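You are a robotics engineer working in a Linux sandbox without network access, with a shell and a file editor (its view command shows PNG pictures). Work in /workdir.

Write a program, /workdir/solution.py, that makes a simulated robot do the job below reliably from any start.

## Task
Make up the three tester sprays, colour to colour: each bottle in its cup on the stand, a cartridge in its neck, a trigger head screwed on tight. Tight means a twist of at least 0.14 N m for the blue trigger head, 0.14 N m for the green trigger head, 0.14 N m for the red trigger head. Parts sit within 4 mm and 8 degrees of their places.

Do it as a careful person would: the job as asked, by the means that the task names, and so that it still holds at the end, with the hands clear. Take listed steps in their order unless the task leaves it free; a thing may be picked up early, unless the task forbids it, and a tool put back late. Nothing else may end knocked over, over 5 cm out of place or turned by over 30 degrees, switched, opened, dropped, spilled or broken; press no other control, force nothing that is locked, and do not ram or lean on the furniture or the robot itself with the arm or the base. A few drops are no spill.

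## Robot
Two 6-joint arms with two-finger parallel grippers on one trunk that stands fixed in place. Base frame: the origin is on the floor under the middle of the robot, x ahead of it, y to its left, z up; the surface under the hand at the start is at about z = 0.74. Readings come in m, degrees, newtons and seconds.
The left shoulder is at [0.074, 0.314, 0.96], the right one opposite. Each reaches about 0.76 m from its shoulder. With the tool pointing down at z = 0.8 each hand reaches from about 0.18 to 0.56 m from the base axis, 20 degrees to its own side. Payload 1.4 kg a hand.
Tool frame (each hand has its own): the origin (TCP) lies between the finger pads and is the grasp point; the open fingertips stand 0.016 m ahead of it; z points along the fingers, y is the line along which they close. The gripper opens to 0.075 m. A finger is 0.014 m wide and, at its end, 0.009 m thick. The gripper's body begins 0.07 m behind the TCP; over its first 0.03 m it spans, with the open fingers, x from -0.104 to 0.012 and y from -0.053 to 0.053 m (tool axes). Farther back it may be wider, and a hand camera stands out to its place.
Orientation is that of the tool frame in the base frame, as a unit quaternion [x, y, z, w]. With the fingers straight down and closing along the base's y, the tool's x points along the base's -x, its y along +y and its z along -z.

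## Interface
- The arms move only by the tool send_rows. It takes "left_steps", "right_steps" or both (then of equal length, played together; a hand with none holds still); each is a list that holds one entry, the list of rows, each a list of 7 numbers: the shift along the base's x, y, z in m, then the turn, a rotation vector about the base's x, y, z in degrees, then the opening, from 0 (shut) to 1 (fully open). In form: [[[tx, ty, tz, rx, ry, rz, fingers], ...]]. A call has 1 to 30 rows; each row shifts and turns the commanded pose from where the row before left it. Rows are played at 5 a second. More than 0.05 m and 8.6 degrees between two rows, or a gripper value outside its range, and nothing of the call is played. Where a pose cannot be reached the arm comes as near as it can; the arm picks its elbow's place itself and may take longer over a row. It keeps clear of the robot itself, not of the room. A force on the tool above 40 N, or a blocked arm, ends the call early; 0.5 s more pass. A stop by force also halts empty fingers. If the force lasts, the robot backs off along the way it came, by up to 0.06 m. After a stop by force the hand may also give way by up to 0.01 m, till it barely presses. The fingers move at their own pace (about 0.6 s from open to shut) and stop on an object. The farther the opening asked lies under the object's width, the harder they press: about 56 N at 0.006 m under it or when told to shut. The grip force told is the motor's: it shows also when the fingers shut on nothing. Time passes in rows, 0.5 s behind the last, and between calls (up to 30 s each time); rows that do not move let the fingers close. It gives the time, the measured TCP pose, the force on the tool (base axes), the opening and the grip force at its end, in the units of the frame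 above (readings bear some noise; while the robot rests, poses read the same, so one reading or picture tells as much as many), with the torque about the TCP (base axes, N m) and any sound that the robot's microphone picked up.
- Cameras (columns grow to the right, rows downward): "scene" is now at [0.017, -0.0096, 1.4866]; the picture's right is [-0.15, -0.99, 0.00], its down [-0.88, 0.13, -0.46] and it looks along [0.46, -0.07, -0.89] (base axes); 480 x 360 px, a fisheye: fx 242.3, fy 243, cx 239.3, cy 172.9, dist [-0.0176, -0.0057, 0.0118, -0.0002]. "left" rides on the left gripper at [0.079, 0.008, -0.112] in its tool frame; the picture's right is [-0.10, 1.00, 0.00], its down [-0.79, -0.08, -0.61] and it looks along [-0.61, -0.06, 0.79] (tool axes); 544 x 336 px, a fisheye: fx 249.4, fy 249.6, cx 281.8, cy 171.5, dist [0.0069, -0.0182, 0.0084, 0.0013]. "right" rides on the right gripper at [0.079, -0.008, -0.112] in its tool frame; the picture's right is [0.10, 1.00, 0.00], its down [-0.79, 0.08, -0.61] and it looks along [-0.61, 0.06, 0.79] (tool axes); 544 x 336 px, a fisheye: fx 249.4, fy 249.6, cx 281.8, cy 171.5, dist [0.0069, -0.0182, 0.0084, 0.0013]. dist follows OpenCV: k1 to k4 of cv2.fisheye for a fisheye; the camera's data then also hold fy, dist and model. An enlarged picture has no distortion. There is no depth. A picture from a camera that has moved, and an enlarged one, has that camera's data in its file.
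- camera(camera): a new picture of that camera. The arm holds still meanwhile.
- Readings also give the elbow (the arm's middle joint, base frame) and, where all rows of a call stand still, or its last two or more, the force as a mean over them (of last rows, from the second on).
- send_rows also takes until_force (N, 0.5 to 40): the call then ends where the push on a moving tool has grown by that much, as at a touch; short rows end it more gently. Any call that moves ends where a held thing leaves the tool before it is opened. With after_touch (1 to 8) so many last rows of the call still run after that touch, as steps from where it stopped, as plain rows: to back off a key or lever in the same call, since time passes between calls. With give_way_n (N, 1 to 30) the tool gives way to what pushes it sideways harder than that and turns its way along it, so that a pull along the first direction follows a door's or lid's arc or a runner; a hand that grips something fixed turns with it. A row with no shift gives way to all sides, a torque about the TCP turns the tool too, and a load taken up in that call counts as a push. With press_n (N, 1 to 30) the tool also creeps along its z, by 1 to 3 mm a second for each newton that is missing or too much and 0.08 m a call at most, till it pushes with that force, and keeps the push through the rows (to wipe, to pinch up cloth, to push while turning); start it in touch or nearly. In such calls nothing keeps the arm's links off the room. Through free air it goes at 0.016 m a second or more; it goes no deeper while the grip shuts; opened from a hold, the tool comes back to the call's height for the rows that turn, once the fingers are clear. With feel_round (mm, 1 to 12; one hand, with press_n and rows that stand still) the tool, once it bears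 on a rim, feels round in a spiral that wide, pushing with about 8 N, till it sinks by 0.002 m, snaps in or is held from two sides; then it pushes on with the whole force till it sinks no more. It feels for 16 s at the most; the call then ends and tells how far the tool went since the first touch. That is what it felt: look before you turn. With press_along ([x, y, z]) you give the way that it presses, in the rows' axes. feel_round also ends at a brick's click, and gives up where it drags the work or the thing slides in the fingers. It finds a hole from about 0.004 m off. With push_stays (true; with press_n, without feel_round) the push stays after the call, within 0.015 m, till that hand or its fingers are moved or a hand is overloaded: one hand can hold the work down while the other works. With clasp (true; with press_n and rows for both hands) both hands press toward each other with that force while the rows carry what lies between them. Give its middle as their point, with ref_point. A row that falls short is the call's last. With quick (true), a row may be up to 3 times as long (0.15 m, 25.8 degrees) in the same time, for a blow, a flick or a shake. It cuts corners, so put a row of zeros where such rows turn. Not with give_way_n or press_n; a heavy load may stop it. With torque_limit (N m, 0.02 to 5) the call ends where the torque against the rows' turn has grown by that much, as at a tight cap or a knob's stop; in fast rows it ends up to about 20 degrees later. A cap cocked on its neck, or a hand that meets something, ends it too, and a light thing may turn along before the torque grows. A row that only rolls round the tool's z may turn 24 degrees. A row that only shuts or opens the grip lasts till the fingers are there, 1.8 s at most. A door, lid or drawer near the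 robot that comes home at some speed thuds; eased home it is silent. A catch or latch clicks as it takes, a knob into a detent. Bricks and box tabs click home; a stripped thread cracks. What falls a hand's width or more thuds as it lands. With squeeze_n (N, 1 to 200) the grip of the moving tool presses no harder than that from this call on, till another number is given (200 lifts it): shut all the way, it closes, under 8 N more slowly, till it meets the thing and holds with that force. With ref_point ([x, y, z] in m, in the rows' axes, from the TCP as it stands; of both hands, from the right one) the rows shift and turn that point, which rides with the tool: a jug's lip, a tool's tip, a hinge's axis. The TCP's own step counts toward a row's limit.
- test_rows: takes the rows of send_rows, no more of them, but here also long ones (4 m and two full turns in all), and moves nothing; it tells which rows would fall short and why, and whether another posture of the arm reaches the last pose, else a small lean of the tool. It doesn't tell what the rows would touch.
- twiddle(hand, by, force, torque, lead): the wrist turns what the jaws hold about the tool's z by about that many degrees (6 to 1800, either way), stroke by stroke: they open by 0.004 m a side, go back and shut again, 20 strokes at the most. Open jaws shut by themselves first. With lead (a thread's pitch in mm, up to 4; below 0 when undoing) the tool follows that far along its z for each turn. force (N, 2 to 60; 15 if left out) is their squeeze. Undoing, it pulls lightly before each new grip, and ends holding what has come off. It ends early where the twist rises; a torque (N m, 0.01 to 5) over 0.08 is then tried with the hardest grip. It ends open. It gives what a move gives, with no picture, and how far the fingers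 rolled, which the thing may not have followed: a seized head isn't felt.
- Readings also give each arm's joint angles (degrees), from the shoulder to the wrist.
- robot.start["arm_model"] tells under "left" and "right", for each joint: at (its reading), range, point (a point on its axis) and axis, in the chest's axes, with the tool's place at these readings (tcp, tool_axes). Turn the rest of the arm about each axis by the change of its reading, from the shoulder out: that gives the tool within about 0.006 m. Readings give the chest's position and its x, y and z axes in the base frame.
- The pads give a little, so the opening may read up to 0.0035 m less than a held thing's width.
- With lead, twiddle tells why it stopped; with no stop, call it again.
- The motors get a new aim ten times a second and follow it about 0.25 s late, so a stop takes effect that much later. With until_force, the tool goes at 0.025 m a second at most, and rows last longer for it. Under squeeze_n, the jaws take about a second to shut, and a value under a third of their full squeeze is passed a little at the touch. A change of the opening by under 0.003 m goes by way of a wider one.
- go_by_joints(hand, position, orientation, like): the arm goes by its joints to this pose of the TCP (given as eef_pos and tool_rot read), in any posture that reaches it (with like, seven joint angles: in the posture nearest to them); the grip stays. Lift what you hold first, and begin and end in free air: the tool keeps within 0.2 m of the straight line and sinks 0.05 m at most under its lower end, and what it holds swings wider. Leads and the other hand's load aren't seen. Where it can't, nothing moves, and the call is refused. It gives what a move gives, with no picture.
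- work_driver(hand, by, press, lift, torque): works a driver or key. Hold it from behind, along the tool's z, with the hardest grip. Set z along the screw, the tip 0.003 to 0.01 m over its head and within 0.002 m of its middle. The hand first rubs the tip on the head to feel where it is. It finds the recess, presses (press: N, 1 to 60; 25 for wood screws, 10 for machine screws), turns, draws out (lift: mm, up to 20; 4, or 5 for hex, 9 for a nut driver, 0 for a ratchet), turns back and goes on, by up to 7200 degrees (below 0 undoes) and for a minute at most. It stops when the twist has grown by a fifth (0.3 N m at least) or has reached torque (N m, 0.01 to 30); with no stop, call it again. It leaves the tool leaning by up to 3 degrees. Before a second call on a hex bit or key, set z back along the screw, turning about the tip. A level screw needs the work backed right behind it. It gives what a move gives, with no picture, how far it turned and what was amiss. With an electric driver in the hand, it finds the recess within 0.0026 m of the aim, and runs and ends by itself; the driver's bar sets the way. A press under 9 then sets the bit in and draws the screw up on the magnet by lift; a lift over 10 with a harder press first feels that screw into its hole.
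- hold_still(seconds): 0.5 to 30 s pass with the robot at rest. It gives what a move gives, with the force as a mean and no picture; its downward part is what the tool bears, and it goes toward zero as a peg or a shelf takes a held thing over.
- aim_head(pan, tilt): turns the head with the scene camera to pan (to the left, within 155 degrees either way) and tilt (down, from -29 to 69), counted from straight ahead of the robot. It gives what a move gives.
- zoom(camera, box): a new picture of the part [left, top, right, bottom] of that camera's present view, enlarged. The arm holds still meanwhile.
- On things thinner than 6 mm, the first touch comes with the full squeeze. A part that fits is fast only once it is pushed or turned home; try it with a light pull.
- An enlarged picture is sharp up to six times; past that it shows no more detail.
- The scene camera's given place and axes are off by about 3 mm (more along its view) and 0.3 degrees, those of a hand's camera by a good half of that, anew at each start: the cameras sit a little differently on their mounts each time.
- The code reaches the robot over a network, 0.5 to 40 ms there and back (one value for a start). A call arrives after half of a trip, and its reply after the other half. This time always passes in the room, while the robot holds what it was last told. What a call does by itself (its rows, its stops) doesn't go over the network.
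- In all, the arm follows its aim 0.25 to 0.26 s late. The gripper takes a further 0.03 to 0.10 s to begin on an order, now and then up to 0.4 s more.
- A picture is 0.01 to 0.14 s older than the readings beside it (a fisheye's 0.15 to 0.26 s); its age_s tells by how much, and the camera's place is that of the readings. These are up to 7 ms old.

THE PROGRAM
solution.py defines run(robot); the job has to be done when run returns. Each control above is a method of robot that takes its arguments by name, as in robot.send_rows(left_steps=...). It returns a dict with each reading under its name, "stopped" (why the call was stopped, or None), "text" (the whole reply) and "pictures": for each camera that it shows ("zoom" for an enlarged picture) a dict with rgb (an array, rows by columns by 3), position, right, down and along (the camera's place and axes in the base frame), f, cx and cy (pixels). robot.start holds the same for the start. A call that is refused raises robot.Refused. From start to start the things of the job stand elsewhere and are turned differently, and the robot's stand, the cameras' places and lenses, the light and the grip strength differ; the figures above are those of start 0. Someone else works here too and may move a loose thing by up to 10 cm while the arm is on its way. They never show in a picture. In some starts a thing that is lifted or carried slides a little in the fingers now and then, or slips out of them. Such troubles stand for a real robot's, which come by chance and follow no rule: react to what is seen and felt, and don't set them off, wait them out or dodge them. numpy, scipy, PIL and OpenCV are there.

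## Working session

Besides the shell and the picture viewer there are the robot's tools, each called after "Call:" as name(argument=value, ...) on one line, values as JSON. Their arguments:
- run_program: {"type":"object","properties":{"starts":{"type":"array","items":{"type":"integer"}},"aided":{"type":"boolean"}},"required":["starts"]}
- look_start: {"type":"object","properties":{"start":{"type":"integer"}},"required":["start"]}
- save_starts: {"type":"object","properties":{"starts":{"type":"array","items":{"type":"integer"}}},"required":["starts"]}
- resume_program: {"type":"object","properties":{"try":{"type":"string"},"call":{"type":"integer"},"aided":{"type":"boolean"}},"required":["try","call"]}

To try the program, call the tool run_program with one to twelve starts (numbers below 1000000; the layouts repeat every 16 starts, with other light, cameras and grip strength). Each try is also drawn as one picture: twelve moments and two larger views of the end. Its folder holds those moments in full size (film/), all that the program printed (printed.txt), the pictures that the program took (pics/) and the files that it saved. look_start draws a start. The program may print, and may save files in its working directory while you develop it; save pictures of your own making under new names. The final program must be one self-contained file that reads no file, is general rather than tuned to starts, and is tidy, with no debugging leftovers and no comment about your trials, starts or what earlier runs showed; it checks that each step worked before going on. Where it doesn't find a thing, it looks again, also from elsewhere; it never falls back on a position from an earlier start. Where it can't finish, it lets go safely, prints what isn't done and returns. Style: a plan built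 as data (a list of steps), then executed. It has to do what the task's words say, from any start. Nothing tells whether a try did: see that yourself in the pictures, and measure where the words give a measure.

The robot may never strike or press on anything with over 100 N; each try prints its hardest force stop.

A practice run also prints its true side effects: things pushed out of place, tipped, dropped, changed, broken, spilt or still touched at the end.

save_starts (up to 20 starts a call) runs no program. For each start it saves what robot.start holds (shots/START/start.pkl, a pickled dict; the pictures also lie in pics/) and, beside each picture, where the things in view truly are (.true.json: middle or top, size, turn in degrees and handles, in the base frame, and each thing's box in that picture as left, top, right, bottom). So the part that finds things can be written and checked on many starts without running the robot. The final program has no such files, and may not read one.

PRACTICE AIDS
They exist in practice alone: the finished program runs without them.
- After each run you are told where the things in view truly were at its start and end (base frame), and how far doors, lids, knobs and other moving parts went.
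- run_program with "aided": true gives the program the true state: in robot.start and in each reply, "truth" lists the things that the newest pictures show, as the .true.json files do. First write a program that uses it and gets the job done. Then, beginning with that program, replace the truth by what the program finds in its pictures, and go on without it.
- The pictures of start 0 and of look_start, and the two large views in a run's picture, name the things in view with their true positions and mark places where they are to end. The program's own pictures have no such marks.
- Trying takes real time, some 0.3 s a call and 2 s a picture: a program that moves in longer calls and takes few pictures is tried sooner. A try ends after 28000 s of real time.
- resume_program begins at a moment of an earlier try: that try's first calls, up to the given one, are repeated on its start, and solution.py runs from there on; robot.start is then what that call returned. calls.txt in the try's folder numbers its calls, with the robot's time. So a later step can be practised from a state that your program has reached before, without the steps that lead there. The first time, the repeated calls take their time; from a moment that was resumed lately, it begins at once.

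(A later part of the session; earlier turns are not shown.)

Call:
run_program(starts=[3011,3014,512342,3003], aided=true)

```text
start 3011: the program ran to its end; ended at 797 s after 488 calls; force stops 0; side effects: none; picture: runs/026_start3011/film.png
truly, at the start (base frame, m): tester stand middle [0.451, 0.027, 0.76], turned -114.0 degrees; blue tester bottle middle [0.46, 0.353, 0.816], turned -90.0 degrees; blue cartridge middle [0.55, 0.265, 0.774], turned -90.0 degrees; green tester bottle middle [0.55, 0.353, 0.816], turned -90.0 degrees; green cartridge middle [0.37, 0.265, 0.774], turned -90.0 degrees; red tester bottle middle [0.37, 0.353, 0.816], turned -90.0 degrees; red cartridge middle [0.46, 0.265, 0.774], turned -90.0 degrees; blue trigger head middle [0.545, -0.297, 0.836], turned 5.0 degrees; green trigger head middle [0.456, -0.305, 0.836], turned 5.0 degrees; red trigger head middle [0.366, -0.314, 0.836], turned 5.0 degrees; sprayer board middle [0.455, -0.294, 0.796], turned -85.0 degrees; shelf divider middle [0.36, 0.547, 0.775], turned 0.0 degrees; tester leaflet middle [0.741, -0.02, 0.873], turned -84.0 degrees; shelf divider middle [0.41, 0.547, 0.775], turned 0.0 degrees; bath cleaner card middle [0.294, 0.724, 0.778], turned -90.0 degrees; shelf divider middle [0.46, 0.547, 0.775], turned 0.0 degrees
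truly, at the end (base frame, m): tester stand middle [0.451, 0.027, 0.76], turned -114.0 degrees; blue tester bottle middle [0.504, 0.132, 0.817], turned -118.0 degrees; blue cartridge middle [0.503, 0.132, 0.869], turned -96.0 degrees; green tester bottle middle [0.456, 0.025, 0.817], turned -118.0 degrees; green cartridge middle [0.455, 0.024, 0.869], turned -119.0 degrees; red tester bottle middle [0.406, -0.082, 0.817], turned -118.0 degrees; red cartridge middle [0.406, -0.083, 0.869], turned -138.0 degrees; blue trigger head middle [0.495, 0.126, 0.855], turned -58.0 degrees; green trigger head middle [0.447, 0.018, 0.855], turned -49.0 degrees; red trigger head middle [0.399, -0.091, 0.855], turned -41.0 degrees; sprayer board middle [0.454, -0.294, 0.796], turned -85.0 degrees; bottle board middle [0.46, 0.315, 0.756], turned -90.0 degrees; shelf divider middle [0.36, 0.547, 0.775], turned 0.0 degrees; shelf divider middle [0.41, 0.547, 0.775], turned 0.0 degrees; shelf divider middle [0.46, 0.547, 0.775], turned 0.0 degrees; divider holder middle [0.46, 0.547, 0.75], turned -90.0 degrees
All three sprays are made up.
real time 1678 {'send_rows': 1193, 'camera': 181, 'zoom': 101} cpu 183

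start 3014: the program ran to its end; ended at 813 s after 531 calls; force stops 0; side effects: none; picture: runs/026_start3014/film.png
truly, at the start (base frame, m): tester stand middle [0.461, 0.021, 0.76], turned -98.0 degrees; blue tester bottle middle [0.443, 0.352, 0.816], turned -100.0 degrees; blue cartridge middle [0.517, 0.251, 0.774], turned -100.0 degrees; green tester bottle middle [0.532, 0.337, 0.816], turned -100.0 degrees; green cartridge middle [0.34, 0.28, 0.774], turned -100.0 degrees; red tester bottle middle [0.354, 0.367, 0.816], turned -100.0 degrees; red cartridge middle [0.428, 0.265, 0.774], turned -100.0 degrees; blue trigger head middle [0.542, -0.285, 0.836], turned -8.0 degrees; green trigger head middle [0.452, -0.273, 0.836], turned -8.0 degrees; red trigger head middle [0.363, -0.262, 0.836], turned -8.0 degrees; sprayer board middle [0.454, -0.262, 0.796], turned -98.0 degrees; blue dishcloth middle [0.381, -0.602, 0.753]; yellow tray middle [0.58, -0.602, 0.752], turned -90.0 degrees; bottle board middle [0.437, 0.315, 0.756], turned -100.0 degrees; shelf divider middle [0.36, 0.547, 0.775], turned 0.0 degrees; shelf divider middle [0.41, 0.547, 0.775], turned 0.0 degrees
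truly, at the end (base frame, m): tester stand middle [0.461, 0.021, 0.76], turned -98.0 degrees; blue tester bottle middle [0.483, 0.137, 0.817], turned -102.0 degrees; blue cartridge middle [0.482, 0.137, 0.869], turned -28.0 degrees; green tester bottle middle [0.466, 0.02, 0.817], turned -103.0 degrees; green cartridge middle [0.466, 0.021, 0.869], turned -159.0 degrees; red tester bottle middle [0.45, -0.097, 0.817], turned -102.0 degrees; red cartridge middle [0.45, -0.095, 0.869], turned -140.0 degrees; blue trigger head middle [0.489, 0.147, 0.855], turned 148.0 degrees; green trigger head middle [0.472, 0.03, 0.855], turned 147.0 degrees; red trigger head middle [0.454, -0.086, 0.855], turned 159.0 degrees; sprayer board middle [0.455, -0.263, 0.796], turned -98.0 degrees; bottle board middle [0.437, 0.315, 0.756], turned -99.0 degrees; shelf divider middle [0.36, 0.547, 0.775], turned 0.0 degrees; shelf divider middle [0.41, 0.547, 0.775], turned 0.0 degrees; shelf divider middle [0.46, 0.547, 0.775], turned 0.0 degrees; divider holder middle [0.46, 0.547, 0.75], turned -90.0 degrees
All three sprays are made up.
real time 1720 {'send_rows': 1252, 'camera': 182, 'zoom': 110} cpu 161

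start 512342: the program ran to its end; ended at 802 s after 497 calls; force stops 0; side effects: none; picture: runs/026_start512342/film.png
truly, at the start (base frame, m): tester stand middle [0.461, 0.021, 0.76], turned -98.0 degrees; blue tester bottle middle [0.443, 0.352, 0.816], turned -100.0 degrees; blue cartridge middle [0.517, 0.251, 0.774], turned -100.0 degrees; green tester bottle middle [0.532, 0.337, 0.816], turned -100.0 degrees; green cartridge middle [0.34, 0.28, 0.774], turned -100.0 degrees; red tester bottle middle [0.354, 0.367, 0.816], turned -100.0 degrees; red cartridge middle [0.428, 0.265, 0.774], turned -100.0 degrees; blue trigger head middle [0.542, -0.285, 0.836], turned -8.0 degrees; green trigger head middle [0.452, -0.273, 0.836], turned -8.0 degrees; red trigger head middle [0.363, -0.262, 0.836], turned -8.0 degrees; sprayer board middle [0.454, -0.262, 0.796], turned -98.0 degrees; blue dishcloth middle [0.381, -0.602, 0.753]; yellow tray middle [0.58, -0.602, 0.752], turned -90.0 degrees; bottle board middle [0.437, 0.315, 0.756], turned -100.0 degrees; shelf divider middle [0.36, 0.547, 0.775], turned 0.0 degrees; shelf divider middle [0.41, 0.547, 0.775], turned 0.0 degrees
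truly, at the end (base frame, m): tester stand middle [0.461, 0.021, 0.76], turned -98.0 degrees; blue tester bottle middle [0.483, 0.137, 0.817], turned -103.0 degrees; blue cartridge middle [0.482, 0.137, 0.869], turned 168.0 degrees; green tester bottle middle [0.466, 0.02, 0.817], turned -102.0 degrees; green cartridge middle [0.467, 0.022, 0.869], turned -155.0 degrees; red tester bottle middle [0.45, -0.097, 0.817], turned -102.0 degrees; red cartridge middle [0.449, -0.096, 0.869], turned -144.0 degrees; blue trigger head middle [0.489, 0.147, 0.855], turned 148.0 degrees; green trigger head middle [0.472, 0.03, 0.855], turned 148.0 degrees; red trigger head middle [0.454, -0.086, 0.855], turned 158.0 degrees; sprayer board middle [0.454, -0.263, 0.796], turned -98.0 degrees; bottle board middle [0.436, 0.315, 0.756], turned -99.0 degrees; shelf divider middle [0.36, 0.547, 0.775], turned 0.0 degrees; shelf divider middle [0.41, 0.547, 0.775], turned 0.0 degrees; shelf divider middle [0.46, 0.547, 0.775], turned 0.0 degrees; divider holder middle [0.46, 0.547, 0.75], turned -90.0 degrees
All three sprays are made up.
real time 1675 {'send_rows': 1215, 'camera': 180, 'zoom': 101} cpu 165

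start 3003: the program ran to its end; ended at 732 s after 478 calls; force stops 0; side effects: none; picture: runs/026_start3003/film.png
truly, at the start (base frame, m): tester stand middle [0.437, 0.025, 0.76], turned -89.0 degrees; blue tester bottle middle [0.46, 0.353, 0.816], turned -90.0 degrees; blue cartridge middle [0.55, 0.265, 0.774], turned -90.0 degrees; green tester bottle middle [0.55, 0.353, 0.816], turned -90.0 degrees; green cartridge middle [0.37, 0.265, 0.774], turned -90.0 degrees; red tester bottle middle [0.37, 0.353, 0.816], turned -90.0 degrees; red cartridge middle [0.46, 0.265, 0.774], turned -90.0 degrees; blue trigger head middle [0.537, -0.285, 0.836], turned -9.0 degrees; green trigger head middle [0.448, -0.27, 0.836], turned -9.0 degrees; red trigger head middle [0.359, -0.255, 0.836], turned -9.0 degrees; sprayer board middle [0.45, -0.259, 0.796], turned -99.0 degrees; blue dishcloth middle [0.381, -0.602, 0.753]; shelf divider middle [0.36, 0.547, 0.775], turned 0.0 degrees; yellow tray middle [0.58, -0.602, 0.752], turned -90.0 degrees; shelf divider middle [0.41, 0.547, 0.775], turned 0.0 degrees; bath cleaner card middle [0.294, 0.724, 0.778], turned -90.0 degrees
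truly, at the end (base frame, m): tester stand middle [0.437, 0.025, 0.76], turned -89.0 degrees; blue tester bottle middle [0.44, 0.144, 0.817], turned -94.0 degrees; blue cartridge middle [0.441, 0.144, 0.869], turned -107.0 degrees; green tester bottle middle [0.442, 0.026, 0.817], turned -94.0 degrees; green cartridge middle [0.443, 0.026, 0.869], turned -109.0 degrees; red tester bottle middle [0.443, -0.092, 0.817], turned -94.0 degrees; red cartridge middle [0.442, -0.092, 0.869], turned 146.0 degrees; blue trigger head middle [0.445, 0.154, 0.855], turned 158.0 degrees; green trigger head middle [0.448, 0.035, 0.855], turned 147.0 degrees; red trigger head middle [0.449, -0.083, 0.855], turned 148.0 degrees; sprayer board middle [0.45, -0.259, 0.796], turned -99.0 degrees; bottle board middle [0.46, 0.315, 0.756], turned -90.0 degrees; shelf divider middle [0.36, 0.547, 0.775], turned 0.0 degrees; shelf divider middle [0.41, 0.547, 0.775], turned 0.0 degrees; shelf divider middle [0.46, 0.547, 0.775], turned 0.0 degrees; divider holder middle [0.46, 0.547, 0.75], turned -90.0 degrees
All three sprays are made up.
real time 1571 {'send_rows': 1131, 'camera': 177, 'zoom': 105} cpu 141
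```

```bash
cd /workdir; ls; cat src/build.sh; wc -l src/*.py; grep -n "DEV" src/[a-h]_*.py | wc -l; ls runs | tail -8
```

```text
__pycache__
dev
kin0.py
mont.py
pics
runs
shots
solution.py
src
start0
tab.py
#!/bin/bash
# build.sh x_file : development build with an experiment as run()
cd /workdir/src; cat $(ls [a-w]_*.py | grep -v '^t_') devkit.py $1 > ../solution.py; python3 -m py_compile ../solution.py && wc -l ../solution.py
   132 src/a_geom.py
   144 src/b_shapes.py
    95 src/c_belief.py
   308 src/d_vision.py
   108 src/devkit.py
   315 src/e_arm.py
     4 src/ed.py
   161 src/f_cell.py
   447 src/g_job.py
   147 src/h_plan.py
     4 src/lib.py
   154 src/mock.py
    22 src/t_13.py
    37 src/t_ab.py
     7 src/t_ab2.py
    13 src/t_arms.py
    27 src/t_dbg1.py
    19 src/t_dead.py
    14 src/t_dead2.py
    27 src/t_find.py
    15 src/t_grips.py
    17 src/t_head.py
    19 src/t_label.py
    17 src/t_lag.py
    18 src/t_lag2.py
    19 src/t_lag3.py
    24 src/t_lag4.py
    10 src/t_lag5.py
     3 src/t_layouts.py
    17 src/t_log.py
    28 src/t_merit.py
     6 src/t_mock.py
     8 src/t_mock2.py
     6 src/t_park.py
    32 src/t_play.py
    11 src/t_play2.py
    10 src/t_post.py
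     6 src/t_post2.py
    31 src/t_rand.py
    18 src/t_rand2.py
     5 src/t_real.py
    12 src/t_replay.py
    21 src/t_roll.py
    14 src/t_roll2.py
    13 src/t_short.py
    22 src/t_short2.py
    13 src/t_stroke.py
    14 src/t_stroke2.py
    22 src/t_tube.py
    23 src/t_x.py
    31 src/t_yaw.py
    16 src/x_1.py
    27 src/x_2.py
    26 src/x_3.py
    76 src/x_4.py
    25 src/x_5.py
    22 src/x_6.py
     5 src/x_7.py
    33 src/x_8.py
  2920 total
33
025_start640007
025_start777713
025_start77786
025_start901234
026_start3003
026_start3011
026_start3014
026_start512342
```

```bash
cd /workdir/src; cat a_geom.py b_shapes.py c_belief.py
```

```text
"""Makes up three tester sprays: bottles into cups, cartridges into necks, trigger heads screwed on.

Known shapes are fitted to the edges in the pictures. One Gaussian belief holds the errors of all
things, cameras and arms together, so every look also calibrates the arm that takes it.
"""
import itertools
from collections import namedtuple
from contextlib import suppress

import cv2
import numpy as np
from scipy.linalg import block_diag
from scipy.optimize import nnls
from scipy.spatial import ConvexHull
from scipy.spatial.transform import Rotation

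MM = 0.001
DEG = np.pi / 180
UP = np.array([0.0, 0.0, 1.0])
COUNTER = 0.74
COLOURS = ('blue', 'green', 'red')


class Trouble(Exception):
    """A step did not work as it should."""


# ---------------------------------------------------------------- poses

def unit(v):
    return v / np.maximum(np.linalg.norm(v, axis=-1, keepdims=True), 1e-12)


def rot(vector):
    return Rotation.from_rotvec(vector).as_matrix()


def rot_z(degrees):
    return rot(UP * degrees * DEG)


def rotvec(matrix):
    return Rotation.from_matrix(matrix).as_rotvec()


def wrap(degrees, period=360.0):
    return (degrees + period / 2) % period - period / 2


def bearing(vector):
    return np.arctan2(vector[1], vector[0]) / DEG


def mm(x=0.0, y=0.0, z=0.0):
    return np.array([x, y, z], float) * MM


def spread(shift, turn):
    """Six standard deviations, from mm and degrees (one number for all axes, or three)."""
    return np.r_[np.ones(3) * shift * MM, np.ones(3) * turn * DEG]


def lever(arm):
    """Turns a small motion (shift, turn) of one point into that of the point `arm` farther on."""
    matrix = np.eye(6)
    matrix[:3, 3:] = np.cross(np.eye(3), arm).T
    return matrix


class Pose:
    """A rigid placement: rotation matrix R and position p."""

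    def __init__(self, R=None, p=(0, 0, 0)):
        self.R = np.eye(3) if R is None else np.array(R, float)
        self.p = np.array(p, float)

    def __matmul__(self, other):
        return Pose(self.R @ other.R, self.R @ other.p + self.p)

    def inv(self):
        return Pose(self.R.T, -self.R.T @ self.p)

    def apply(self, points):
        return np.asarray(points, float) @ self.R.T + self.p

    def moved(self, step):
        """Shifted by step[:3] and turned about its own origin by step[3:], in the outer axes."""
        step = np.asarray(step, float)
        return Pose(rot(step[3:]) @ self.R if len(step) > 3 else self.R, self.p + step[:3])

    def raised(self, millimetres):
        return self.moved(mm(z=millimetres))

    def minus(self, other):
        return np.r_[self.p - other.p, rotvec(self.R @ other.R.T)]

    def turned(self, degrees, about):
        """Turned about the vertical through the point `about`."""
        return Pose(rot_z(degrees) @ self.R, rot_z(degrees) @ (self.p - about) + about)

    def line_to(self, goal, stride, turn=7.0):
        """Tool poses on the straight way to `goal`, `stride` mm and `turn` degrees apart at most, facing forward."""
        swing = goal.heading - self.heading
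        step = goal.turned(-swing, goal.p).minus(self)
        angle = np.hypot(swing, np.linalg.norm(step[3:]) / DEG)
        count = int(max(np.linalg.norm(step[:3]) / MM / stride, angle / turn)) + 1
        shares = np.arange(1, count + 1) / count
        return [self.moved(step * share).moved(np.r_[0, 0, 0, 0, 0, swing * share * DEG]) for share in shares]

    @property
    def heading(self):
        """Of a tool: the way that it faces, across the line along which its fingers close."""
        return bearing(np.cross(self.R[:, 1], UP))

    @property
    def yaw(self):
        return bearing([self.R[0, 0] + self.R[1, 1], self.R[1, 0] - self.R[0, 1]])

    @property
    def lean(self):
        return np.arccos(np.clip(self.R[2, 2], -1, 1)) / DEG


def upright(p, yaw=0.0):
    return Pose(rot_z(yaw), p)


def tool_axes(heading, tilt):
    """Fingers leaning `tilt` degrees from straight down toward `heading`, closing level."""
    return rot_z(heading) @ rot([0, (180 - tilt) * DEG, 0])


# ---------------------------------------------------------------- shapes, in mm

RGB = {
    'counter': (180, 170, 150), 'wood': (140, 105, 65), 'plate': (55, 60, 70), 'yellow': (190, 190, 30),
    'red': (165, 35, 30), 'green': (30, 105, 45), 'blue': (35, 70, 150), 'white': (190, 188, 182),
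    'clear red': (165, 65, 65), 'clear green': (65, 120, 70), 'clear blue': (70, 90, 160),
    'tube': (125, 124, 120), 'robot': (40, 40, 40),
}
SHEEN = {'red': 110, 'green': 90, 'blue': 110, 'tube': 125}

CUP_RIM = 31.7
BOTTLE_TOP = 136.0
FLANGE = 41.5
CARTRIDGE_TOP = 53.0
COLLAR_TOP = 29.4
HEAD_TOP = 67.0
TUBE = 98.0
THREAD_TOP = 126.5
THREAD_PITCH = 3.0
THREAD_TURN = 540.0

SLOTS = {  # kind of part: the fixture that it stands on, and its three places there
    'cup': ('stand', [(x, 5.9, 9) for x in (-118, 0, 118)]),
    'bottle': ('board', [(-38, y, 8) for y in (-90, 0, 90)]),
    'cartridge': ('board', [(50, y, 8) for y in (-90, 0, 90)]),
    'head': ('rack', [(0, y, 112) for y in (-90, 0, 90)]),
}


class Solid:
    """A convex solid of one colour. Only traced solids are fitted; the others merely hide things."""

    def __init__(self, corners, colour, traced=True):
        self.corners = np.asarray(corners, float) * MM
        self.colour, self.traced, self.clear = colour, traced, colour.startswith('clear')
        hull = ConvexHull(self.corners)
        _, first, face = np.unique(hull.equations.round(6) + 0.0, axis=0, return_index=True, return_inverse=True)
        self.planes, face = hull.equations[first], face.ravel()
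        self.edges = np.array([
            (*np.delete(hull.simplices[a], k), face[a], face[b])
            for a in range(len(face)) for k, b in enumerate(hull.neighbors[a]) if a < b and face[a] != face[b]])
        self.centre = (self.corners.min(0) + self.corners.max(0)) / 2
        self.radius = np.linalg.norm(self.corners - self.centre, axis=1).max()

    def outline(self, eye):
        """Edges between faces that look toward the eye and faces that look away."""
        front = self.planes[:, :3] @ eye + self.planes[:, 3] > 0
        return self.edges[front[self.edges[:, 2]] != front[self.edges[:, 3]], :2]

    def distance(self, points):
        return (points @ self.planes[:, :3].T + self.planes[:, 3]).max(-1)

    def depth(self, eye, rays):
        """Distance along each unit ray to the solid, inf where it misses."""
        depth = np.full(len(rays), np.inf)
        to_centre = self.centre - eye
        near = to_centre @ to_centre - np.maximum(rays @ to_centre, 0) ** 2 < self.radius ** 2
        if near.any():
            slope = rays[near] @ self.planes[:, :3].T
            t = -(self.planes[:, :3] @ eye + self.planes[:, 3]) / np.where(np.abs(slope) < 1e-12, 1e-12, slope)
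            enter = np.where(slope < 0, t, -np.inf).max(1)
            leave = np.where(slope >= 0, t, np.inf).min(1)
            depth[near] = np.where((enter < leave) & (enter > 0), enter, np.inf)
        return depth


def box(x, y, z, at=(0, 0)):
    """Corners of a box; each of x, y, z is a range or a half width."""
    x, y, z = (side if isinstance(side, tuple) else (-side, side) for side in (x, y, z))
    return [(at[0] + a, at[1] + b, c) for a in x for b in y for c in z]


def ring(radius, z, at=(0, 0), flats=(0, 0)):
    """Corners of a circle, drawn out to a rounded rectangle by `flats`."""
    angles = (np.arange(28) + 0.5) * 2 * np.pi / 28
    way = np.c_[np.cos(angles), np.sin(angles)]
    return [(*point, z) for point in at + radius * way + np.sign(way) * flats]


def drum(radius, low, high, at=(0, 0)):
    return ring(radius, low, at) + ring(radius, high, at)


def slab(profile, half_width, bevel):
    """Corners of an (x, z) profile drawn out along y, with bevelled edges."""
    profile = np.array(profile, float)
    normal = unit(np.roll(profile, -1, 0) - profile)[:, ::-1] * [1, -1]
    normal *= np.sign(np.sum(normal * (profile.mean(0) - profile)))
    before = np.roll(normal, 1, 0)
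    inner = profile + bevel * (normal + before) / (1 + np.sum(normal * before, 1))[:, None]
    layers = [(inner - bevel * normal, half_width - bevel), (inner - bevel * before, half_width - bevel),
              (inner, half_width)]
    return [(x, y, z) for outline, half in layers for x, z in outline for y in (-half, half)]


def fixture_shape(name):
    if name == 'stand':
        return [Solid(box(160, 55, (0, 9)), 'plate'), Solid(box(150, (-51.1, -31.4), (9, 9.2)), 'yellow')]
    if name == 'board':
        holders = [drum(15, 8, 32, slot[:2]) for slot in SLOTS['cartridge'][1]]
        frames = [box(35, 27, (8, 17), slot[:2]) for slot in SLOTS['bottle'][1]]
        return [Solid(corners, 'wood') for corners in [box(85, 135, (0, 8))] + holders + frames]
    shelves = [box(21.9, 135.6, (top - 5.9, top)) for top in (48.5, 112)]
    posts = [box(21.9, 4, (8, 112), (0, y)) for y in (-131.6, 131.6)]
    return [Solid(corners, 'wood') for corners in [box(60, 140, (0, 7.7))] + shelves + posts]


def part_shape(kind, colour):
    if kind == 'cup':
        wall = [(0, 0), (0, CUP_RIM), (2.4, CUP_RIM), (4.65, CUP_RIM - 7), (4.65, 0)]
        ends = [[(s * (33.3 - d), y, z) for d, z in wall for y in (-25.7, 25.7)] for s in (-1, 1)]
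        sides = [[(x, s * (25.7 - d), z) for d, z in wall for x in (-33.3, 33.3)] for s in (-1, 1)]
        return [Solid(corners, colour) for corners in ends + sides]
    if kind == 'bottle':
        belly = ring(11, 0, flats=(15.9, 8.2)) + ring(11, 95.6, flats=(15.9, 8.2)) + ring(14.5, 115.8)
        curve = [(side * x, y) for x, y in ((21.2, 17.5), (16, 19.0), (7, 19.5)) for side in (-1, 1)]
        labels = [Solid([(x, side * y, z) for x, y in curve for z in heights], paint) for side in (-1, 1)
                  for heights, paint in (((39, 57.5), colour), ((57.5, 74.3), 'white'), ((74.3, 90), colour))]
        return [Solid(corners, 'clear ' + colour) for corners in (belly, drum(13.2, 115.8, BOTTLE_TOP))] + labels
    if kind == 'cartridge':
        return [Solid(drum(12.3, FLANGE, CARTRIDGE_TOP), colour), Solid(drum(9.5, 0, FLANGE), colour)]
    collar = drum(17.2, 0, COLLAR_TOP) + drum(18, 1, COLLAR_TOP - 1)
    body = [(-24.2, 48.6), (-24.2, 53.7), (-9.4, HEAD_TOP), (36, HEAD_TOP), (36, 49.3), (11.9, 40.6), (-19.5, 40.6)]
    trigger = [(x, y, z) for x, z in ((24, 42), (33, 42), (39, 15), (36, 15)) for y in (-5, 5)]
    white = [drum(9, COLLAR_TOP, 40.6), box((36, 47), 7, (49, 63)), trigger]
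    return [Solid(collar, colour), Solid(slab(body, 11.8, 1.6), colour), Solid(drum(2, -TUBE, 0), 'tube'),
            *(Solid(corners, 'white', False) for corners in white)]


def hand_shape(gap):
    """What the gripper hides in a picture, in its tool frame."""
    finger = [(9, -2, 19), (-9, -2, 19), (0, 9, 19), (15, -2, -72), (15, 34, -72), (-85, -2, -72), (-85, 34, -72)]
    fingers = [[(x, side * (gap / 2 + y), z) for x, y, z in finger] for side in (-1, 1)]
    return [Solid(corners, 'robot', False) for corners in fingers + [box((-106, 22), 75, (-200, -66))]]


def hand_balls(gap):
    """Balls (x, y, z, radius) that cover fingers, gripper and camera, in the tool frame and in m."""
    finger = [(0, 4, 9, 7), (-4, 7, -8, 11), (-10, 10, -26, 17), (-20, 14, -50, 24), (-55, 14, -55, 22)]
    balls = [(x, side * (gap / 2 + y), z, r) for x, y, z, r in finger for side in (-1, 1)]
    balls += [(x, y, -88, 25) for x in (-10, -45, -85) for y in (-38, 0, 38)]
    return np.array(balls + [(-44, 0, -135, 50), (30, 0, -122, 12), (52, 0, -118, 12), (82, 0, -116, 22)]) * MM


# ---------------------------------------------------------------- what is believed about places

class Body:
    """Solids that move together. `local` is their pose on the `anchor` that they ride on, if any."""

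    def __init__(self, name, solids=(), local=None, anchor=None):
        self.name, self.solids, self.local, self.anchor = name, solids, local or Pose(), anchor
        self.slots = None

    @property
    def pose(self):
        return self.local if self.anchor is None else self.anchor.pose @ self.local

    def rides_on(self, other):
        return self is other or (self.anchor is not None and self.anchor.rides_on(other))

    def twist(self):
        """The body's motion, taken at the base origin, for a unit of each of its own errors."""
        axes = np.eye(3) if self.anchor is None else self.anchor.pose.R
        return lever(-self.pose.p) @ block_diag(axes, axes)

    @property
    def state(self):
        return self.local

    @state.setter
    def state(self, state):
        self.local = state

    def nudge(self, step):
        self.local = self.local.moved(step)


def corners_of(bodies):
    return np.concatenate([body.pose.apply(solid.corners) for body in bodies for solid in body.solids])


class Belief:
    """One Gaussian over the errors of all bodies."""

    def __init__(self):
        self.bodies, self.cov = [], np.zeros((0, 0))

    def add(self, body, deviations):
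        body.slots = np.arange(len(self.cov), len(self.cov) + len(deviations))
        self.bodies.append(body)
        self.cov = block_diag(self.cov, np.diag(np.square(deviations)))
        return body

    def twist(self, body):
        twist = np.zeros((6, len(self.cov)))
        while body is not None:
            twist[:, body.slots] = body.twist()
            body = body.anchor
        return twist

    def doubt(self, body, other, point):
        """How errors move `body` against `other` at `point`, and the covariance of that motion."""
        twist = lever(point) @ (self.twist(body) - self.twist(other))
        return twist, twist @ self.cov @ twist.T

    def nudge(self, step):
        for body in self.bodies:
            body.nudge(step[body.slots])

    def fade(self, slots, keep, deviations):
        """Keeps only the share `keep` of what is known about these errors."""
        self.cov[slots] *= np.reshape(keep, (-1, 1))
        self.cov[:, slots] *= keep
        self.cov[slots, slots] += (1 - np.square(keep)) * np.square(deviations)

    def loosen(self, body, deviations, pivot=None):
        """The body may have moved by so much, turning about `pivot` (in its anchor's frame)."""
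        matrix = lever(np.zeros(3) if pivot is None else body.local.p - pivot)
        self.cov[np.ix_(body.slots, body.slots)] += matrix @ np.diag(np.square(deviations)) @ matrix.T

    def spin(self, body, degrees):
        """The body may have turned by so much about its own upright axis."""
        turn = np.r_[0, 0, 0, body.local.R[:, 2] * degrees * DEG]
        self.cov[np.ix_(body.slots, body.slots)] += np.outer(turn, turn)

    def put(self, body, anchor, local, deviations, pivot=None):
        body.anchor, body.local = anchor, local
        self.fade(body.slots, 0.0, 0.0)
        self.loosen(body, deviations, pivot)

    def save(self):
        return self.cov.copy(), [(body.anchor, body.state) for body in self.bodies]

    def restore(self, saved):
        self.cov = saved[0].copy()
        for body, (anchor, state) in zip(self.bodies, saved[1]):
            body.anchor, body.state = anchor, state
```

```bash
cd /workdir/src; cat d_vision.py
```

```text
# ---------------------------------------------------------------- fitting shapes to pictures

PIXEL_CENTRE = -0.35
LENS_RIM = 1.05
BLOOM = 0.9
FAINTEST_EDGE = 8.0
EDGE_REDUNDANCY = 8.0
SEARCH_ERROR = 0.7


def camera_pose(picture):
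    axes = np.c_[picture['right'], picture['down'], picture['along']]
    return Pose(Rotation.from_matrix(axes).as_matrix(), picture['position'])


class View:
    """One picture. `eye` is a Body whose pose is the camera's (x right, y down, z along)."""

    def __init__(self, picture, eye, white=None):
        self.eye = eye
        self.f = np.array([picture['f'], picture.get('fy', picture['f'])])
        self.centre = np.array([picture['cx'], picture['cy']]) + PIXEL_CENTRE
        self.dist = picture.get('dist')
        rgb = picture['rgb'].astype(np.float32)
        self.size = np.array(rgb.shape[1::-1])
        self.white = self.counter_colour(rgb) if white is None else white
        self.rgb = rgb * (np.float32(RGB['counter']) / self.white)
        self.blurs = {}

    @staticmethod
    def counter_colour(rgb):
        """The colour of counter and wall, which fill most of any whole picture."""
        pixels = rgb[::4, ::4].reshape(-1, 3)
        pixels = pixels[pixels.min(1) >= 0.55 * pixels.max(1)]
        light = pixels.sum(1)
        return np.maximum(np.median(pixels[light >= 0.7 * np.percentile(light, 75)], axis=0), 1)

    def pixels_of(self, seen):
        """Pixels of points given in the camera's frame."""
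        r = np.maximum(np.hypot(seen[..., 0], seen[..., 1]), 1e-9)
        angle = np.arctan2(r, seen[..., 2])
        if self.dist is None:
            radius = np.tan(np.minimum(angle, 1.5))
        else:
            a2, k = np.minimum(angle, 1.4) ** 2, self.dist
            radius = angle * (1 + a2 * (k[0] + a2 * (k[1] + a2 * (k[2] + a2 * k[3]))))
        return self.centre + self.f * seen[..., :2] * (radius / r)[..., None]

    def project(self, points):
        return self.pixels_of(self.eye.pose.inv().apply(points))

    def inside(self, uv, margin=3):
        ok = np.all((uv > margin) & (uv < self.size - 1 - margin), axis=-1)
        if self.dist is not None:
            ok &= np.linalg.norm((uv - self.centre) / self.f, axis=-1) < LENS_RIM
        return ok

    def sample(self, uv, sigma):
        if sigma not in self.blurs:
            self.blurs[sigma] = cv2.GaussianBlur(self.rgb, (0, 0), sigma)
        flat = uv.reshape(-1, uv.shape[-2], 2).astype(np.float32)
        colours = cv2.remap(self.blurs[sigma], flat[..., 0], flat[..., 1], cv2.INTER_LINEAR,
                            borderMode=cv2.BORDER_REPLICATE)
        return colours.reshape(*uv.shape[:-1], 3)

    def likeness(self, points, colour):
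        """How much the picture has this colour (0 to 1) where it shows each point."""
        def tint(rgb):
            change = np.log((np.asarray(rgb) + 12.0) / (np.array(RGB['counter']) + 12.0))
            return change - 0.7 * change.mean(-1, keepdims=True)

        uv = self.project(points)
        seen, wanted = tint(self.sample(uv, 0.6)), tint(RGB[colour])
        hue = np.clip((unit(seen) @ unit(wanted) - 0.8) / 0.13, 0, 1)
        return hue * np.clip(2 * (seen @ wanted) / (wanted @ wanted) - 0.3, 0, 1) * self.inside(uv)


def cast(bodies, eye, rays):
    """For each ray: the depths of the first opaque and the first clear solid, and the colour of the nearer one."""
    depths, colours = np.full((2, len(rays)), np.inf), np.full((2, len(rays)), 'counter', object)
    for body in bodies:
        pose = body.pose
        local_eye, local_rays = pose.inv().apply(eye), rays @ pose.R
        for solid in body.solids:
            depth, layer = solid.depth(local_eye, local_rays), int(solid.clear)
            colours[layer, depth < depths[layer]] = solid.colour
            depths[layer] = np.minimum(depths[layer], depth)
    return *depths, np.where(depths[1] < depths[0], colours[1], colours[0])


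class Trace:
    """Points along the visible outlines of bodies in one view, with the colour step expected at each."""

    def __init__(self, view, bodies, scene, spacing=5.0):
        self.view, self.bodies = view, bodies
        eye = view.eye.pose.p
        solids = [(index, solid) for index, body in enumerate(bodies) for solid in body.solids if solid.traced]
        marks = [self.outline_points(solid, bodies[index].pose, spacing) for index, solid in solids]
        source = np.repeat(np.arange(len(solids)), [len(mark) for mark in marks])
        marks = np.concatenate(marks)
        shown = view.inside(view.project(marks[:, 1]))
        source, (local, point, along, out) = source[shown], marks[shown].transpose(1, 0, 2)
        colour = np.array([solid.colour for _, solid in solids], object)[source]
        clear = np.array([solid.clear for _, solid in solids])[source]
        distance = np.linalg.norm(point - eye, axis=1)
        nudge = out * np.clip(2.0 * distance / view.f[0], 0.4 * MM, 2 * MM)[:, None]
        depth_in, veil_in, seen_in = cast(scene, eye, unit(point - 0.5 * nudge - eye))
        depth_out, veil_out, seen_out = cast(scene, eye, unit(point + nudge - eye))
        near = distance - 4 * MM
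        keep = (np.minimum(depth_out, veil_out) > near) & (seen_out != colour) & (seen_out != 'robot')
        keep &= np.where(clear, (depth_in > near) & (veil_out >= depth_out), seen_in == colour)
        self.owner = np.array([index for index, _ in solids])[source][keep]
        self.source = source[keep]  # DEV
        self.local, self.noise = local[keep], np.hypot(0.35, 0.25 * MM * view.f[0] / distance[keep])
        step = [np.subtract(RGB[a], RGB[b]) + SHEEN.get(a, 0) * np.array([[0], [0.5], [1]])
                for a, b in zip(colour[keep], seen_out[keep])]
        self.step = unit(np.reshape(step, (-1, 3, 3)))
        point, along, out = point[keep], along[keep], out[keep]
        uv = view.project(point)
        self.normal = unit(view.project(point + along * 1e-4) - uv)[:, ::-1] * [1, -1]
        self.normal *= np.sign(np.sum(self.normal * (view.project(point + out * 1e-4) - uv), 1))[:, None]
        self.found, self.target = np.zeros(len(uv), bool), np.zeros(len(uv))

    def outline_points(self, solid, pose, spacing):
        """For each point: its place on the body and in the room, the way along the outline and out of it."""
        eye = pose.inv().apply(self.view.eye.pose.p)
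        a, b = solid.corners[solid.outline(eye).T]
        gap = max(1.2 * MM, spacing * np.linalg.norm(solid.centre - eye) / self.view.f[0])
        length = np.linalg.norm(np.cross(b - a, unit(a - eye)), axis=1)
        marks = np.arange(gap / 2, length.sum(), gap)
        edge = np.minimum(np.searchsorted(np.cumsum(length), marks), len(length) - 1)
        share = (np.cumsum(length)[edge] - marks) / length[edge]
        local = a[edge] + (b - a)[edge] * share[:, None]
        along = unit(b - a)[edge]
        out = unit(np.cross(along, local - eye))
        out *= np.sign(np.sum(out * (local - solid.corners.mean(0)), 1))[:, None]
        return np.stack([local, pose.apply(local), along @ pose.R.T, out @ pose.R.T], 1)

    def points(self):
        points = np.zeros_like(self.local)
        for index, body in enumerate(self.bodies):
            points[self.owner == index] = body.pose.apply(self.local[self.owner == index])
        return points

    def strength(self, uv, sigma):
        """How clearly the expected colour step shows at pixels uv[point, k]."""
        across = self.normal[:, None] * sigma
        change = self.view.sample(uv - across, sigma) - self.view.sample(uv + across, sigma)
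        size = np.linalg.norm(change, axis=-1)
        likeness = (change @ self.step.transpose(0, 2, 1)).max(-1) / (size + 1e-6)
        return size * np.clip(2 * likeness - 0.4, 0, 1) * self.view.inside(uv, 2)

    def scores(self, steps, pivot, sigma):
        """How well the points would meet edges after each trial step (shift, and turn about `pivot`)."""
        points, to_camera, scores = self.points() - pivot, self.view.eye.pose.inv(), []
        for chunk in np.array_split(steps, 1 + len(steps) * len(points) // 200000):
            moved = (points @ rot(chunk[:, 3:]).transpose(0, 2, 1)).transpose(1, 0, 2) + pivot + chunk[:, :3]
            strength = self.strength(self.view.pixels_of(to_camera.apply(moved)), sigma)
            scores.append(np.mean(strength / (strength + 25), 0))
        return np.concatenate(scores)

    def match(self, reach):
        """Finds the nearest good edge across each point, within `reach` pixels."""
        offsets = np.arange(-np.ceil(reach) - 1, np.ceil(reach) + 1.1, 0.5)
        uv = self.view.project(self.points())
        strength = self.strength(uv[:, None] + self.normal[:, None] * offsets[:, None], 0.8)
        left, middle, right = strength[:, :-2], strength[:, 1:-1], strength[:, 2:]
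        merit = np.sqrt(middle) * np.exp(-(offsets[1:-1] / reach) ** 2)
        merit[(middle < left) | (middle < right) | (middle < FAINTEST_EDGE)] = 0
        rows, best = np.arange(len(uv)), merit.argmax(1)
        left, middle, right = left[rows, best], middle[rows, best], right[rows, best]
        self.found = merit[rows, best] > 0
        offset = self.found * (offsets[1:-1][best] + (left - right) / np.minimum(left - 2 * middle + right, -1e-6) / 4)
        sides = uv[:, None] + self.normal[:, None] * (offset[:, None] + [-2, 2])[..., None]
        inner, outer = self.view.sample(sides, 0.8).sum(-1).T
        self.target = np.sum(uv * self.normal, 1) + offset - BLOOM * (inner - outer) / (inner + outer + 1)

    def linearise(self):
        """Each point's miss in pixels, and how it changes with its body's motion at the base origin."""
        points = self.points()
        across = np.sum(self.view.project(points + 1e-5 * np.eye(4)[:, None, 1:]) * self.normal, -1)
        slope = ((across[1:] - across[0]) / 1e-5).T
        return self.target - across[0], np.c_[slope, np.cross(points, slope)]

    def hits(self, bodies):
        """For each outline point of these bodies, whether it lies on an edge."""
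        chosen = np.array([body in bodies for body in self.bodies])[self.owner]
        return (self.found & (np.abs(self.linearise()[0]) < 0.5 + 2 * self.noise))[chosen]


def agreement(traces, *bodies):
    """The share of the bodies' outlines that lies on edges; 0 where too little of them shows."""
    hits = np.concatenate([trace.hits(bodies) for trace in traces] + [[]])
    return hits.mean() if len(hits) >= 12 else 0.0


def search(belief, views, bodies, scene):
    """Coarsely aligns bodies that move together, by trying out poses that the belief allows, and narrows it."""
    traces = [trace for trace in (Trace(view, bodies, scene, 9.0) for view in views) if len(trace.local) >= 6]
    step = np.zeros(len(belief.cov))
    if not traces:
        return step
    pivot = traces[0].points().mean(0)
    twist, cov = belief.doubt(bodies[0], traces[0].view.eye, pivot)
    slope = traces[0].linearise()[1] @ lever(-pivot)
    pixels = np.sqrt(np.mean(np.sum(slope @ cov * slope, 1)))
    note('search', views[0].eye.name, len(views), bodies[0].name, 'px %.1f' % pixels, np.sqrt(np.diag(cov))[:3] / MM) if DEV.get('search') else 0  # DEV
    if pixels < 2:
        return step
    root = np.linalg.cholesky(cov + 1e-14 * np.eye(6))
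    random = np.random.default_rng(0)
    best, width = np.zeros((1, 6)), 1.3
    for count in (int(np.clip(30 * pixels ** 2, 600, 6000)), 1200, 800, 500):
        draws = np.r_[best, best[random.integers(len(best), size=count)] + width * random.normal(size=(count, 6))]
        sigma = float(np.clip(np.round(pixels * width / 4), 1, 4))
        scores = np.average([trace.scores(draws @ root.T, pivot, sigma) for trace in traces], 0,
                            [len(trace.local) for trace in traces])
        best = draws[np.argsort(0.002 * np.sum(draws ** 2, 1) - scores)[:max(3, count // 150)]]
        width /= 2.5
    step = belief.cov @ twist.T @ np.linalg.solve(root.T, best[0])
    belief.nudge(step)
    settled = slope @ twist / (SEARCH_ERROR * len(slope) ** 0.5)
    belief.cov = np.linalg.solve(np.eye(len(step)) + belief.cov @ settled.T @ settled, belief.cov)
    return step


def fit(belief, views, bodies, scene, searches, reaches=(6, 4, 3, 2)):
    """Updates the belief till the outlines of `bodies` agree with the pictures, after coarse (views, bodies) searches."""
    prior = belief.cov
    moved = sum(search(belief, *task, scene) for task in searches) + np.zeros(len(prior))
    belief.cov = prior
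    for reach in reaches:
        traces = [trace for trace in (Trace(view, bodies, scene) for view in views) if len(trace.local)]
        for trace in traces:
            trace.match(reach * (trace.view.f[0] / 250) ** 0.5)
        for tolerance in (2 * reach, reach, reach / 2):
            twists = np.array([belief.twist(body) for body in bodies])
            normal, pull = np.zeros_like(belief.cov), np.zeros(len(belief.cov))
            for trace in traces:
                miss, slope = trace.linearise()
                jacobian = np.einsum('nk,nkj->nj', slope, (twists - belief.twist(trace.view.eye))[trace.owner])
                weight = trace.found / (1 + (miss / trace.noise / max(1.5, tolerance)) ** 2) ** 2
                weight /= trace.noise ** 2 * EDGE_REDUNDANCY
                normal += jacobian.T @ (jacobian * weight[:, None])
                pull += jacobian.T @ (miss * weight)
            gain = np.eye(len(pull)) + belief.cov @ normal
            step = np.linalg.solve(gain, belief.cov @ pull - moved)
            belief.nudge(step)
            moved += step
    cov = np.linalg.solve(gain, belief.cov)
    belief.cov = (cov + cov.T) / 2
    return traces


class CounterMap:
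    """The counter as a map, on which a picture tells how well a thing would fit at each place and yaw."""
    CELL, YAWS = 0.006, np.arange(-180, 180, 5)

    def __init__(self, view):
        self.view = view
        x, y = np.meshgrid(np.arange(0.15, 0.8, self.CELL), np.arange(-0.66, 0.66, self.CELL), indexing='ij')
        self.grid = np.stack([x, y, np.full_like(x, COUNTER)], -1)

    def gather(self, layer, point, yaw):
        """What the layer holds under a point of the thing, for each place of the thing."""
        x, y, _ = rot_z(yaw) @ point / self.CELL
        return cv2.warpAffine(np.float32(layer), np.float32([[1, 0, -y], [0, 1, -x]]), layer.shape[::-1])

    def colour_score(self, points, colour):
        layers = [self.view.likeness(self.grid + UP * point[2], colour) for point in points]
        return np.log(np.array([np.mean([self.gather(*pair, yaw) for pair in zip(layers, points)], 0)
                                for yaw in self.YAWS]) + 0.25)

    def rim_score(self, plate):
        """How clearly the four upper edges of a flat box show against the counter."""
        top, scores = plate.corners.max(0), []
        colours = self.view.sample(self.view.project(self.grid + UP * top[2]), 1.0)
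        slope = np.stack(np.gradient(colours @ unit(np.subtract(RGB['counter'], RGB[plate.colour]))), -1)
        for yaw, side in itertools.product(self.YAWS, range(4)):
            edge = np.maximum(3 * slope @ rot_z(yaw + 90 * side)[:2, 0] - 2 * np.linalg.norm(slope, axis=-1), 0)
            points = [top * (rot_z(90 * side) @ [1, share, 0]) for share in np.linspace(-0.85, 0.85, 8)]
            scores.append(np.mean([self.gather(edge / (edge + 8), point, yaw) for point in points], 0))
        return np.log(np.reshape(scores, (len(self.YAWS), 4, *edge.shape)) + 0.25).sum(1)

    def best_poses(self, scores):
        """The best pose and its close rivals."""
        poses, enough = [], scores.max() - 1.5
        while len(poses) < 4 and scores.max() > enough:
            k, i, j = np.unravel_index(scores.argmax(), scores.shape)
            poses.append(upright(self.grid[i, j], self.YAWS[k]))
            scores[np.abs(wrap(self.YAWS - self.YAWS[k])) < 40, max(i - 6, 0):i + 7, max(j - 6, 0):j + 7] = -np.inf
        return poses


def find_fixture(view, name):
    """The likeliest poses of a fixture anywhere on the counter, by its rim, its colours and those of its parts."""
    chart, solids = CounterMap(view), fixture_shape(name)
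    scores = chart.rim_score(solids[0])
    for solid in solids[:2]:
        if len(solid.corners) == 8:
            scores += chart.colour_score(solid.centre + (solid.corners[1::2] - solid.centre) * [0.8, 0.8, 1], solid.colour)
    for kind, (fixture, slots) in SLOTS.items():
        if fixture == name:
            shapes = [part_shape(kind, colour)[:2] for colour in COLOURS]
            table = [[chart.colour_score([mm(*slot) + solid.centre for solid in shape], shape[0].colour) for shape in shapes]
                     for slot in slots]
            scores += 0.5 * np.max([sum(row[k] for row, k in zip(table, order)) for order in itertools.permutations(range(3))], 0)
    return chart.best_poses(scores)
```

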